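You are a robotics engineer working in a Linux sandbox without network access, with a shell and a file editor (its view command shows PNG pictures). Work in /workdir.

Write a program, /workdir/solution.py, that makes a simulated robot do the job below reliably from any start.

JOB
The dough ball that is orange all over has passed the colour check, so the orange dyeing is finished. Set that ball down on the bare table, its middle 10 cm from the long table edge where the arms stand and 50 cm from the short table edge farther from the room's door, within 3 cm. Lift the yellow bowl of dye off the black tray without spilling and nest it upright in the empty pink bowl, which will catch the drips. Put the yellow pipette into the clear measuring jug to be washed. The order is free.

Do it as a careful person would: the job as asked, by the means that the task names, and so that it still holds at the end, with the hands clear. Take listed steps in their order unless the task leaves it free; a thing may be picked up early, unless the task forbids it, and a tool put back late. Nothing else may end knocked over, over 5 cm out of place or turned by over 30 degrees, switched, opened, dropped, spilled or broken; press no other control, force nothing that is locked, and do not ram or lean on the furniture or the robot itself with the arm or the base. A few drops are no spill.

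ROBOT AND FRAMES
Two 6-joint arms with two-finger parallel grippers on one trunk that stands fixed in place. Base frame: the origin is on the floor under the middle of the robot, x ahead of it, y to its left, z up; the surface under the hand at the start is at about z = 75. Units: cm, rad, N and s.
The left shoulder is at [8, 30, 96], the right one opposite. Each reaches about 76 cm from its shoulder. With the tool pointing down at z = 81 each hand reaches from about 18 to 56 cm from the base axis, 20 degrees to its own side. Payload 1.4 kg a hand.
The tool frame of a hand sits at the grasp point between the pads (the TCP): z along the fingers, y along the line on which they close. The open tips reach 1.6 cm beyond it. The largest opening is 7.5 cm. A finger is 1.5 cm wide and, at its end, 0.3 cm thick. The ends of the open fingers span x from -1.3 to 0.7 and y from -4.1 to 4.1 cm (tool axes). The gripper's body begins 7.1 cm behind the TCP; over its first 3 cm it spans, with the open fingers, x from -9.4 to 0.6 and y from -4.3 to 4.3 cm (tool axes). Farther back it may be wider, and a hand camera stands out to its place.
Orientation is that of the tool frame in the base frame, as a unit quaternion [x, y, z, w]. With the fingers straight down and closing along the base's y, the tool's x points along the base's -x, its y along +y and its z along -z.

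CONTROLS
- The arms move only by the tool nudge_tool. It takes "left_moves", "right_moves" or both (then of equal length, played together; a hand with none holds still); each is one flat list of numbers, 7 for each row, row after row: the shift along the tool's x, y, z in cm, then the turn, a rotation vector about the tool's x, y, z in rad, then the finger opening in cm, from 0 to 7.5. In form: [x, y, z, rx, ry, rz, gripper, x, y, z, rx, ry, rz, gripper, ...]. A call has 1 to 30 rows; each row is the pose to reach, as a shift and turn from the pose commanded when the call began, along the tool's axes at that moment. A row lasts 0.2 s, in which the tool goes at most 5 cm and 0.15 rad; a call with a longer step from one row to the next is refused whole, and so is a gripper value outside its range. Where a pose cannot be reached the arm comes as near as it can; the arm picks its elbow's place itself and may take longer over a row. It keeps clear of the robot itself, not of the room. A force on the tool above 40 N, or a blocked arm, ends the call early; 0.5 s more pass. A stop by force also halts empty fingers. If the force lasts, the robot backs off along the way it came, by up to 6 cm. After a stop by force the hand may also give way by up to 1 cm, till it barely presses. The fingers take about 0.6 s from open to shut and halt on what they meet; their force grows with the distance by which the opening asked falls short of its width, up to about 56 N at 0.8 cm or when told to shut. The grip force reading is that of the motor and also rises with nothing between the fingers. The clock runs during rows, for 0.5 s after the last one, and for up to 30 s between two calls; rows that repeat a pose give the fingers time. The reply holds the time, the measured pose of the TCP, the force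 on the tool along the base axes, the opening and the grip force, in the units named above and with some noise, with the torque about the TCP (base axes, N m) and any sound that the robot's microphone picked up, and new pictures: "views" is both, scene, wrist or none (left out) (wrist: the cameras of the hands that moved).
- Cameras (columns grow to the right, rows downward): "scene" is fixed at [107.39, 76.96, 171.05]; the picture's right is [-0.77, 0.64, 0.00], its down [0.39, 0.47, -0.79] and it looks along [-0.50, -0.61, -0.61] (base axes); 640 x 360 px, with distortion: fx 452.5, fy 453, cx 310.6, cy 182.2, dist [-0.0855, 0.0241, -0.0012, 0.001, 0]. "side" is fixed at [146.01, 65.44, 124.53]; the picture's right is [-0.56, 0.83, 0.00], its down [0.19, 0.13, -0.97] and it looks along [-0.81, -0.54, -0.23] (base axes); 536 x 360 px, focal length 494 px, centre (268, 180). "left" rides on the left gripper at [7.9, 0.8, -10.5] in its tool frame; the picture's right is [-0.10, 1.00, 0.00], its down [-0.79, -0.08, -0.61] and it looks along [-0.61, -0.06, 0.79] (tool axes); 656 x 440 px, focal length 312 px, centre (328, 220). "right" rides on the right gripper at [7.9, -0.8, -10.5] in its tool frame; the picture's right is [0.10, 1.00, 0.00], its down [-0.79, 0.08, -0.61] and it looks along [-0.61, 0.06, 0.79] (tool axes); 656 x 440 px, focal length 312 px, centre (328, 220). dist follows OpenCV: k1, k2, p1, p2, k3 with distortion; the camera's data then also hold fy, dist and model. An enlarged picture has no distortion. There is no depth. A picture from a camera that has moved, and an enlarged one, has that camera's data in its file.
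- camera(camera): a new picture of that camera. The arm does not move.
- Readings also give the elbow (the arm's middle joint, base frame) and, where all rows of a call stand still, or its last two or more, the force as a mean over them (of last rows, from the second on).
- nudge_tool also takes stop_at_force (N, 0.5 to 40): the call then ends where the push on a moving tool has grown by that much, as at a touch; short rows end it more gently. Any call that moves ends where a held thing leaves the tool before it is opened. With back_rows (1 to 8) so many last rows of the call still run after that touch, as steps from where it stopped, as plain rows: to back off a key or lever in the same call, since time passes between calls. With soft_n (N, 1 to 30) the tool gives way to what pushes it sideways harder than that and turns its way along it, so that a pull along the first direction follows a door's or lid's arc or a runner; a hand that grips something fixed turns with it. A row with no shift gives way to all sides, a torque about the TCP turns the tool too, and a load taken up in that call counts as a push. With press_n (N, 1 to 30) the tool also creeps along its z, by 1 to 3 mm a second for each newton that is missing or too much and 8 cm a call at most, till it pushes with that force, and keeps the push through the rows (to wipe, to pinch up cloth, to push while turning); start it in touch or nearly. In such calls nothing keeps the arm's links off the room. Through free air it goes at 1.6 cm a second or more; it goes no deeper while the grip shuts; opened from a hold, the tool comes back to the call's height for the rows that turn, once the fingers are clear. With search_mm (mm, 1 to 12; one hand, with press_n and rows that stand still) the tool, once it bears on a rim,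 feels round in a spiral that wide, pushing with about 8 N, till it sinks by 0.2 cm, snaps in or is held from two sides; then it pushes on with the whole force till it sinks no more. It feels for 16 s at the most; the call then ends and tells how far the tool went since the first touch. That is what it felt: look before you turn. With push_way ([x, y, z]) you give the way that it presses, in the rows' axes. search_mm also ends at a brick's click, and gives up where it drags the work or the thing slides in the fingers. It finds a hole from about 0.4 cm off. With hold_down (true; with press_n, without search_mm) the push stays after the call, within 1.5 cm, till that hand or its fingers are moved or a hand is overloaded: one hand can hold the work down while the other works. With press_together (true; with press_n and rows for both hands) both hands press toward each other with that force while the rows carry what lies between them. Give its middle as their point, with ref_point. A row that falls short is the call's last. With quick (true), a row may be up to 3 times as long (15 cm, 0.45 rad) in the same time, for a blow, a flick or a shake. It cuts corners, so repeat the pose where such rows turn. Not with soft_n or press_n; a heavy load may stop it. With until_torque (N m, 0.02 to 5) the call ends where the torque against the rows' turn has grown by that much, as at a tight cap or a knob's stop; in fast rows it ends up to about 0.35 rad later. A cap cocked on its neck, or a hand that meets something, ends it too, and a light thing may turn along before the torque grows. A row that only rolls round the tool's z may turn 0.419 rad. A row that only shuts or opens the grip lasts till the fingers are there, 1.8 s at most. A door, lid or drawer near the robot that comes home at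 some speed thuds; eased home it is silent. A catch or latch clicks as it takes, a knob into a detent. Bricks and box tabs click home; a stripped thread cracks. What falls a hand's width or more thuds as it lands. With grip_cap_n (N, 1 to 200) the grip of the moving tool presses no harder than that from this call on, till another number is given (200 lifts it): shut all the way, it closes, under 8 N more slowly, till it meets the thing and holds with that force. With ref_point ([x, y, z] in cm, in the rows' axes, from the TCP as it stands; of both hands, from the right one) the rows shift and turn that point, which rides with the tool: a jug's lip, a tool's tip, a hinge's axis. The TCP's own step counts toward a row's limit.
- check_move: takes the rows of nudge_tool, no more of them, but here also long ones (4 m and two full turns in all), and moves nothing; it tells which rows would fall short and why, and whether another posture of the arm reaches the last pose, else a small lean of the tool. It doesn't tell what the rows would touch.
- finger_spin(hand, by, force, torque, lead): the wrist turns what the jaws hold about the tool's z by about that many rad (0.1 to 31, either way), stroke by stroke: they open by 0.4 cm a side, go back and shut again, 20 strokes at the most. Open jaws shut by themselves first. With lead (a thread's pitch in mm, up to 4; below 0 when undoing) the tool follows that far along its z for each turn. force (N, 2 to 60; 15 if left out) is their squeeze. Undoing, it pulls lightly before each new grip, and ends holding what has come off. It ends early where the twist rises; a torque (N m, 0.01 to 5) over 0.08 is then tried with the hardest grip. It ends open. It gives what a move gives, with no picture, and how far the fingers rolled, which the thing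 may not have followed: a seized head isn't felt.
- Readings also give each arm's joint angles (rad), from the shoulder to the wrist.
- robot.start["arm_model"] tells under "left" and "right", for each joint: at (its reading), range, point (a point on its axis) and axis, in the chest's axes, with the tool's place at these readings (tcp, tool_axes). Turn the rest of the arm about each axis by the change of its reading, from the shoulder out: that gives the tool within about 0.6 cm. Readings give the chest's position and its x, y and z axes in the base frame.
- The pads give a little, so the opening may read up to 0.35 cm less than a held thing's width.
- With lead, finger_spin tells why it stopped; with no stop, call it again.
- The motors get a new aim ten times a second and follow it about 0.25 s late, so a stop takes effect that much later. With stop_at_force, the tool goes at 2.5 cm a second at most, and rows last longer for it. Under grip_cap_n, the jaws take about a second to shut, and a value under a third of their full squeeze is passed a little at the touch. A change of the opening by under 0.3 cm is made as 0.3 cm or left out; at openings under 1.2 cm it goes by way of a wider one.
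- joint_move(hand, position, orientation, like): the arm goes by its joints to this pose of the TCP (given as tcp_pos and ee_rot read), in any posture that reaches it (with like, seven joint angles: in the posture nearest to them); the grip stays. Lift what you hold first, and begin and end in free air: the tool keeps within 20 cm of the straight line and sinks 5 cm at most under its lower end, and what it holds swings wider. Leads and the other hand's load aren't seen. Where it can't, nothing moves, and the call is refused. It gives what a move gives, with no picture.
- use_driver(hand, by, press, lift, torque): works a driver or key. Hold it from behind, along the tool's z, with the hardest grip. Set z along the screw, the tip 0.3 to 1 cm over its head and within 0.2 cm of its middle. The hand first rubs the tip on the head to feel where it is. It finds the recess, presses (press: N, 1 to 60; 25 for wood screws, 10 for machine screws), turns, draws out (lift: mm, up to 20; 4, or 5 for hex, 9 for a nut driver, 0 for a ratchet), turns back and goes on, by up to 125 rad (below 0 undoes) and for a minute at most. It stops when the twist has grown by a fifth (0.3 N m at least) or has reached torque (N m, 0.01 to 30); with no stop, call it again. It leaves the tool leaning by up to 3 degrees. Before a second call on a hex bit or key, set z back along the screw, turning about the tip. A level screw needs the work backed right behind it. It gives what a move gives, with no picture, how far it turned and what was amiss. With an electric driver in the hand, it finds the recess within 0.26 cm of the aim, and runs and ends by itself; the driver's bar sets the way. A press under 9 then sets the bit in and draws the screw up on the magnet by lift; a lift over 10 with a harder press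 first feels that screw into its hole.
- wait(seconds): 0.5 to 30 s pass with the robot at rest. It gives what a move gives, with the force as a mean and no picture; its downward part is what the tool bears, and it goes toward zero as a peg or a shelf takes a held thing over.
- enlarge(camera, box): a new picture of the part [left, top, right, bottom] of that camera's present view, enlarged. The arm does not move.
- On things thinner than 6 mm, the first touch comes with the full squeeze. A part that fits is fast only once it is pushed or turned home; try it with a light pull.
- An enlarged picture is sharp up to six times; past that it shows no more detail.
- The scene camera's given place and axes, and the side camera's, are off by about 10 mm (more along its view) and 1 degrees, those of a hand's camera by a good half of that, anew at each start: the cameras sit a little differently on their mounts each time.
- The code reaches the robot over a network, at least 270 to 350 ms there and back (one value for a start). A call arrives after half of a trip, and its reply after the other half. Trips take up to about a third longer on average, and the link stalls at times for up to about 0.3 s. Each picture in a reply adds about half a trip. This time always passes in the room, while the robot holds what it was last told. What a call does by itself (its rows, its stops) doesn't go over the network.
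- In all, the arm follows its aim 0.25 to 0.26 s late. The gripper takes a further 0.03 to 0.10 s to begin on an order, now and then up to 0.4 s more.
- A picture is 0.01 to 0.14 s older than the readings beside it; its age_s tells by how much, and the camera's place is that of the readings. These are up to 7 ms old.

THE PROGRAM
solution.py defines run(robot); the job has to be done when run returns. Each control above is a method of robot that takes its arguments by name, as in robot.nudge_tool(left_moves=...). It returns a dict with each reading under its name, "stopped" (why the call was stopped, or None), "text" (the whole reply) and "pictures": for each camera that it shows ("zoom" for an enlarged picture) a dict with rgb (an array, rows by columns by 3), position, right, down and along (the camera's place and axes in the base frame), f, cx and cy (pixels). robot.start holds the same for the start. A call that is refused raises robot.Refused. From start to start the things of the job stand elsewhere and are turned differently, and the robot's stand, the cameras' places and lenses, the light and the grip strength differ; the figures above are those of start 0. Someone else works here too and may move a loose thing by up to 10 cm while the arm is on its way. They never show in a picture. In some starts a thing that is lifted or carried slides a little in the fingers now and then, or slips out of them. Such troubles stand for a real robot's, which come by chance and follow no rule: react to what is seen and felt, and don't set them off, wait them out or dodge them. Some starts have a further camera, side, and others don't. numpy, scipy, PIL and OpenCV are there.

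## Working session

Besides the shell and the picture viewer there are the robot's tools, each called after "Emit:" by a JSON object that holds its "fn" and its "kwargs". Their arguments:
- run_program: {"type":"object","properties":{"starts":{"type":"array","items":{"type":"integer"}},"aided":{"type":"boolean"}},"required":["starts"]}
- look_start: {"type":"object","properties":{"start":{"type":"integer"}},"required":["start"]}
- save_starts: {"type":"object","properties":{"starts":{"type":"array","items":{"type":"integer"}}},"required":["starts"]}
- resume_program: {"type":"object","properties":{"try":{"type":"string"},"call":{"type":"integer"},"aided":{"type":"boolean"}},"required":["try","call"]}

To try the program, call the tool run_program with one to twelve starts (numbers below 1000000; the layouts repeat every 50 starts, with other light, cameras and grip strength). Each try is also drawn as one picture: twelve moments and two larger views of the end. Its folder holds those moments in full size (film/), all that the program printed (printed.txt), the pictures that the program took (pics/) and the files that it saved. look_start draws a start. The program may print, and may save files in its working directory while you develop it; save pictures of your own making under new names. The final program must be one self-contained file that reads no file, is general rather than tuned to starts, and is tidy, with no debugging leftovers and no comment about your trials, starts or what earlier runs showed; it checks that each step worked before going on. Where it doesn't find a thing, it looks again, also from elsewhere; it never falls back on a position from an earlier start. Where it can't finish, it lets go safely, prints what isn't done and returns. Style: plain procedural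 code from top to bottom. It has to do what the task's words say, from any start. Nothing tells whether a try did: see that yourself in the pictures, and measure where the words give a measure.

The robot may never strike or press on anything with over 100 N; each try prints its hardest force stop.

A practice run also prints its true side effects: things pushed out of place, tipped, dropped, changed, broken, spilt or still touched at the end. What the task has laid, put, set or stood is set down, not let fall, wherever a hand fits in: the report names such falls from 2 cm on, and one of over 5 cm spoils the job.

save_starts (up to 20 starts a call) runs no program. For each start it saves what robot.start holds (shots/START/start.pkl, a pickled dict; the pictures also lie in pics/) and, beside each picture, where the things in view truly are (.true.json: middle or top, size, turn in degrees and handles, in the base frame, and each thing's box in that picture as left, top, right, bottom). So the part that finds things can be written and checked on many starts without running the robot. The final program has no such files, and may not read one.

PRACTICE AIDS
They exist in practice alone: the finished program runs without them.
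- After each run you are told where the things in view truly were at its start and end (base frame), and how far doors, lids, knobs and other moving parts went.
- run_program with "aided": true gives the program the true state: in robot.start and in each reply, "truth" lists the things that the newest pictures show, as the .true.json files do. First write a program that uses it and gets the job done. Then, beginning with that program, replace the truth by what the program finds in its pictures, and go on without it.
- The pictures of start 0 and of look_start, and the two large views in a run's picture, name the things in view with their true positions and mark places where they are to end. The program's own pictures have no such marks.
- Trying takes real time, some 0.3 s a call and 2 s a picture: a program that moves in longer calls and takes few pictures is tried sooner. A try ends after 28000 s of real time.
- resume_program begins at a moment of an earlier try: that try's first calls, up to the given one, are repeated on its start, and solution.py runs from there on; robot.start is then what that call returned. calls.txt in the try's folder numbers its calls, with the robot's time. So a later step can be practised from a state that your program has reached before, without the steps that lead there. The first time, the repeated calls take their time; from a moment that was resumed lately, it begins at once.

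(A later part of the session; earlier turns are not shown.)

View /workdir/runs/072_start47/film.png

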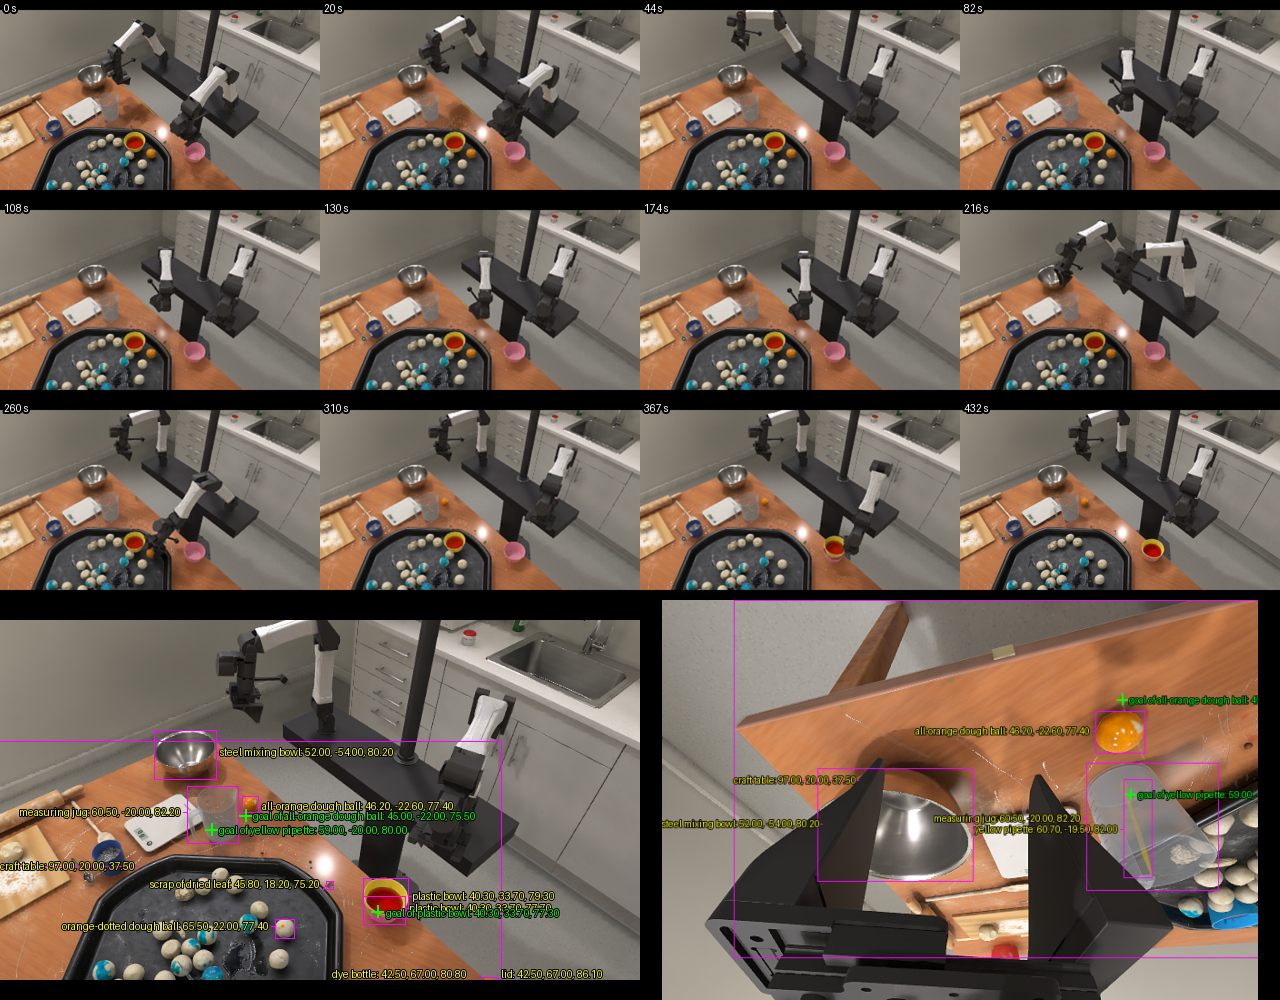

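```bash
cd /workdir && for s in 40 41 42 43 44 45 46 47 48 49; do echo "== $s"; cmp runs/072_start$s/solution.py solution.py; cat runs/072_start$s/printed.txt | tail -12; done; for s in 662 701 708 715 721 727 734 739; do echo "== $s"; cmp runs/071_start$s/solution.py solution.py; tail -8 runs/071_start$s/printed.txt; done
```

```text
== 40
All three steps are done.
== 41
All three steps are done.
== 42
All three steps are done.
== 43
All three steps are done.
== 44
All three steps are done.
== 45
All three steps are done.
== 46
All three steps are done.
== 47
All three steps are done.
== 48
All three steps are done.
== 49
All three steps are done.
== 662
All three steps are done.
== 701
All three steps are done.
== 708
All three steps are done.
== 715
All three steps are done.
== 721
All three steps are done.
== 727
All three steps are done.
== 734
All three steps are done.
== 739
All three steps are done.
```

```bash
cd /workdir && sed -n 1,40p solution.py && sed -n 1370,1598p solution.py
```

```text
"""Tidy up after the orange dyeing.

The pipette goes into the measuring jug, the all-orange ball onto its place on the
bare table, and the yellow bowl of dye into the pink bowl.

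Both hand cameras first survey the table and are calibrated on it. Each step then looks
for its thing, plans a grasp that keeps clear of everything seen, looks again on the
way down, and is repeated until a last look shows that it is done. Where one arm cannot
reach both a thing and its place, it lays the thing down within reach of the other.

Lengths are in cm and angles in degrees. A pose is a pair: the TCP and the tool's axes.
"""
import re
from types import SimpleNamespace

import cv2
import numpy as np
from scipy.optimize import least_squares
from scipy.spatial import cKDTree
from scipy.spatial.distance import cdist
from scipy.spatial.transform import Rotation

UP = np.array([0.0, 0.0, 1.0])
FLAT = np.array([1.0, 1.0, 0.0])
TABLE_Z = 75.0

FROM_LONG_EDGE, FROM_SHORT_EDGE = 10.0, 50.0

BALL_RADIUS = 2.55
BOWL_RIM, PINK_RIM, BOWL_HEIGHT, BOWL_SLOPE = 5.88, 5.73, 5.5, 15.3
BOWL_PROFILE = [(0.0, 0.52), (0.3, 0.665), (0.9, 0.786), (2.05, 0.839), (3.2, 0.893), (4.35, 0.946), (5.5, 1.0)]
NESTED_RISE = 1.55
JUG_FOOT, JUG_RIM, JUG_HEIGHT = 5.0, 6.0, 14.5
PIPETTE_LENGTH = 14.8
TRAY_HEIGHT, TRAY_BORDER = 4.2, 4.0
RESTING_HEIGHT = {"yellow": 0.2, "pink": 0.0, "ball": 2.55, "pipette": 0.5, "jug": 0.0}
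GRIP_WIDTH = {"ball": (4.0, 6.0), "pipette": (0.25, 1.6), "yellow": (0.15, 1.0)}


# ---------------------------------------------------------------- geometry
    return all(sides) or any(sides) and not look_for(w, "pipette")


# ---------------------------------------------------------------- the ball

def handle_ball(w):
    """Set the ball down at its place, or first where the other arm can reach it."""
    plan = "ball" in w.things and plan_ball(w)
    grasp = plan and close_in(w, "ball", plan)
    if grasp:
        arm, frame = plan.arm, turn(UP, plan.turn) @ plan.frame
        settle(arm, *grasp, 4.0)
        w.ball_set_down = False
        if grip(w, "ball", arm, *tool_pose(arm)):
            rise(arm, 3.0, 4.0)
            set_down(w, arm, plan.place - frame @ arm.held.middle, frame)
            w.ball_set_down = True
    return bool(plan)


def ball_done(w):
    return look_for(w, "ball") and w.ball_set_down and apart(w.things["ball"].middle, w.target) < 1.3


# ---------------------------------------------------------------- the bowl

def lift_bowl(arm):
    """Take up the full bowl's weight, which bends the arm down and in, and lift it straight up."""
    tcp, frame = tool_pose(arm)
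    outward = level(heading_to(arm.hand, tcp))
    arm.sag += np.concatenate([0.7 * outward + 1.2 * UP, np.radians(2.2) * np.cross(outward, UP)])
    move(arm, tcp + 3.0 * UP, frame, 3.0)


def look_at_held_bowl(arm):
    """Note how the bowl hangs in the fingers, and give the view."""
    view, held = look(arm), arm.held
    bowl = track(view, "yellow", view.hidden, view.tcp + view.frame @ held.middle, (0.6, 0.8, 6.0))
    if bowl and bowl.cover > 0.4:
        slide = (bowl.middle - view.tcp) @ view.frame - held.middle
        tcp, frame = held.put_back
        arm.held = in_hand("yellow", bowl, view.tcp, view.frame, (tcp - frame @ slide, frame))
    return view


def fingertips(arm):
    return hand_outline(arm.hand, finger_gap(arm))[:6]


def pinch_depth(arm):
    """How far the fingers reach below the held bowl's rim."""
    return BOWL_HEIGHT - dot(fingertips(arm) - arm.held.middle, arm.held.up).min()


def over_pink(w, arm, frame, height):
    """The pose at which the held bowl's foot is this high over the middle of the pink bowl."""
    return at_height(w.things["pink"].middle, height) - frame @ arm.held.middle, frame


def shift_to_rim(arm):
    """Slide the loosened fingers up the resting bowl's wall and pinch its very rim; tell whether they have it."""
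    held = arm.held
    way = unit(held.up * [1.0, 0.0, 1.0]) - [0.0, 0.0, 1.0]
    shift = way * (pinch_depth(arm) - RIM_PINCH) / dot(way, held.up)
    arm.held, arm.sag = None, np.zeros(6)
    set_fingers(arm, 0.0, 4, grip_cap_n=LIGHT_GRIP)
    set_fingers(arm, finger_gap(arm) + FINGER_SLACK, 3)
    tcp, frame = tool_pose(arm)
    move(arm, tcp + frame @ shift, frame, 1.5, touching=True)
    set_fingers(arm, 0.0, 5, grip_cap_n=LIGHT_GRIP)
    if finger_gap(arm) > GRIP_WIDTH["yellow"][0]:
        held.middle = held.middle - (tool_pose(arm)[0] - tcp) @ frame
        arm.held = held
    return arm.held is not None


def let_bowl_in(w, arm, upright):
    """Dip the bowl's far side till it rests in the pink one, then take it by the rim and ease it down."""
    for dip in range(MOST_DIP + 1):
        tcp, frame = over_pink(w, arm, dipped(upright, dip), NESTED_RISE + RISE_PER_DIP * dip)
        tcp -= PIVOT_HEIGHT * (frame @ arm.held.up) * FLAT
        if (tcp + fingertips(arm) @ frame.T)[:, 2].min() > TABLE_Z + BOWL_HEIGHT + 0.3:
            break
    move(arm, tcp, frame, 2.0, touching=True)
    unloading = -0.6 * arm.sag
    frame = Rotation.from_rotvec(unloading[3:]).as_matrix() @ frame
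    move(arm, tcp - 0.3 * UP + unloading[:3], frame, 1.5, touching=True)
    w.things["yellow"] = new_thing(at_height(w.things["pink"].middle, NESTED_RISE))
    if shift_to_rim(arm):
        seated, arm.held = over_pink(w, arm, levelled(arm), NESTED_RISE + 0.25), None
        move(arm, *seated, 1.2, touching=True)
    back_off(arm, "yellow")


def nest_bowl(w, arm):
    """Line the held bowl up over the pink one by sight, and lower it in."""
    for _ in range(5):
        frame = plan_nesting(w, arm)
        if frame is None:
            break
        above = over_pink(w, arm, frame, BOWL_HEIGHT + BOWL_MARGIN)
        travel(arm, *above, obstacles(w), 6.0, BOWL_MARGIN)
        settle(arm, *above, 3.0)
        if not see(w, arm, "pink", look_at_held_bowl(arm)) and not watch(w, arm, "pink"):
            break
        (tcp, axes), frame = tool_pose(arm), levelled(arm)
        if apart(tcp, over_pink(w, arm, frame, 0.0)[0]) > 0.7 or angle_between(axes, frame) > 4:
            continue
        entered = over_pink(w, arm, frame, BOWL_HEIGHT - 1.2)
        move(arm, *entered, 3.0, touching=True)
        if tool_pose(arm)[0][2] > entered[0][2] + 0.8:
            rise(arm, 3.0, 3.0)
            continue
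        let_bowl_in(w, arm, frame)
        return
    free_hands(w)


def leans(bowl):
    return bowl.up[2] < np.cos(np.radians(MOST_LEAN))


def note_nested(w, bowl):
    w.things.update(yellow=bowl, pink=new_thing(at_height(bowl.middle + PIVOT_HEIGHT * bowl.up, 0.0)))


def bowl_in_pink(w):
    """Whether the yellow bowl stands or leans at the pink one's place, raised on it, with pink showing below."""
    yellow, pink = w.things.get("yellow"), w.things.get("pink")
    if not (yellow and pink) or apart(yellow.middle, pink.middle) > BOWL_RIM:
        return False
    for arm in by_nearness(w, pink.middle):
        make_way(w, arm)
        face(w, arm, yellow.middle, NEAR)
        view = look(arm)
        bowl = track(view, "yellow", view.hidden, at_height(yellow.middle, NESTED_RISE), (2.0, 0.7, 10.0))
        if bowl and in_pink(view, bowl):
            note_nested(w, bowl)
            return True
    return False


def straighten_bowl(w):
    """Press the high side of the leaning bowl's rim gently down with the fingertips."""
    plan = best_of(plan_straightening(w, arm) for arm in w.arms)
    if plan:
        arm = plan.arm
        make_way(w, arm)
        arm.opening = 0.0
        travel(arm, plan.raised + 4.0 * UP, plan.frame, obstacles(w), 8.0)
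        settle(arm, plan.raised + 1.0 * UP, plan.frame, 3.0)
        move(arm, plan.seated, plan.frame, 1.2, touching=True)
        rise(arm, HOVER)
    return plan is not None


def handle_bowl(w):
    if bowl_in_pink(w):
        return not leans(w.things["yellow"]) or straighten_bowl(w)
    plan = look_for(w, "pink") and look_for(w, "yellow") and plan_bowl(w)
    grasp = plan and close_in(w, "yellow", plan)
    if grasp:
        arm, (tcp, frame) = plan.arm, grasp
        settle(arm, tcp, frame, 3.0)
        if np.linalg.norm(tool_pose(arm)[0] - tcp) > 0.5:
            back_off(arm, "yellow")
        elif grip(w, "yellow", arm, tcp, dipped(frame, np.degrees(np.arcsin(abs(frame[2, 1]))) - BOWL_SLOPE)):
            lift_bowl(arm)
            look_at_held_bowl(arm)
            if pinch_depth(arm) > SAFE_PINCH:
                nest_bowl(w, arm)
            else:
                free_hands(w)
    return bool(plan)


def bowl_done(w):
    return bowl_in_pink(w) and not leans(w.things["yellow"])


# ---------------------------------------------------------------- the job

STEPS = [("the pipette is not in the jug", handle_pipette, pipette_done),
         ("the orange ball is not at its place", handle_ball, ball_done),
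         ("the yellow bowl is not nested in the pink one", handle_bowl, bowl_done)]
ATTEMPTS = 6


def guarded(w, action, after_stop):
    """What the action tells; if a move is cut short, get the hands free and tell after_stop."""
    for retry in range(4):
        try:
            if not retry:
                return action(w)
            free_hands(w)
            break
        except (Stopped, w.robot.Refused) as reason:
            print("A move was cut short:", reason)
    return after_stop


def carry_out(w, handle, done):
    """Repeat a step until a look shows that it is done, or there is no way left to do it."""
    for _ in range(ATTEMPTS):
        if guarded(w, done, False):
            return True
        if not guarded(w, handle, True):
            break
    return guarded(w, done, False)


def park_both(w):
    for arm in w.arms:
        park(arm, obstacles(w))


def run(robot):
    w = SimpleNamespace(robot=robot, arms=[new_arm(robot, hand) for hand in SIDE], things={},
                        table=None, clutter=None, ball_set_down=False, bowl_dropped=False)
    if not any(guarded(w, survey, False) for _ in range(2)):
        print("Nothing is done: the table's edges were not found.")
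        return
    for _, handle, done in STEPS:
        carry_out(w, handle, done)
    left_over = [words for words, handle, done in STEPS if not carry_out(w, handle, done)]
    guarded(w, park_both, None)
    print("Not done: " + "; ".join(left_over) + "." if left_over else "All three steps are done.")
    if w.bowl_dropped:
        print("The yellow bowl slipped out of the fingers on the way, so dye may be spilled.")
```

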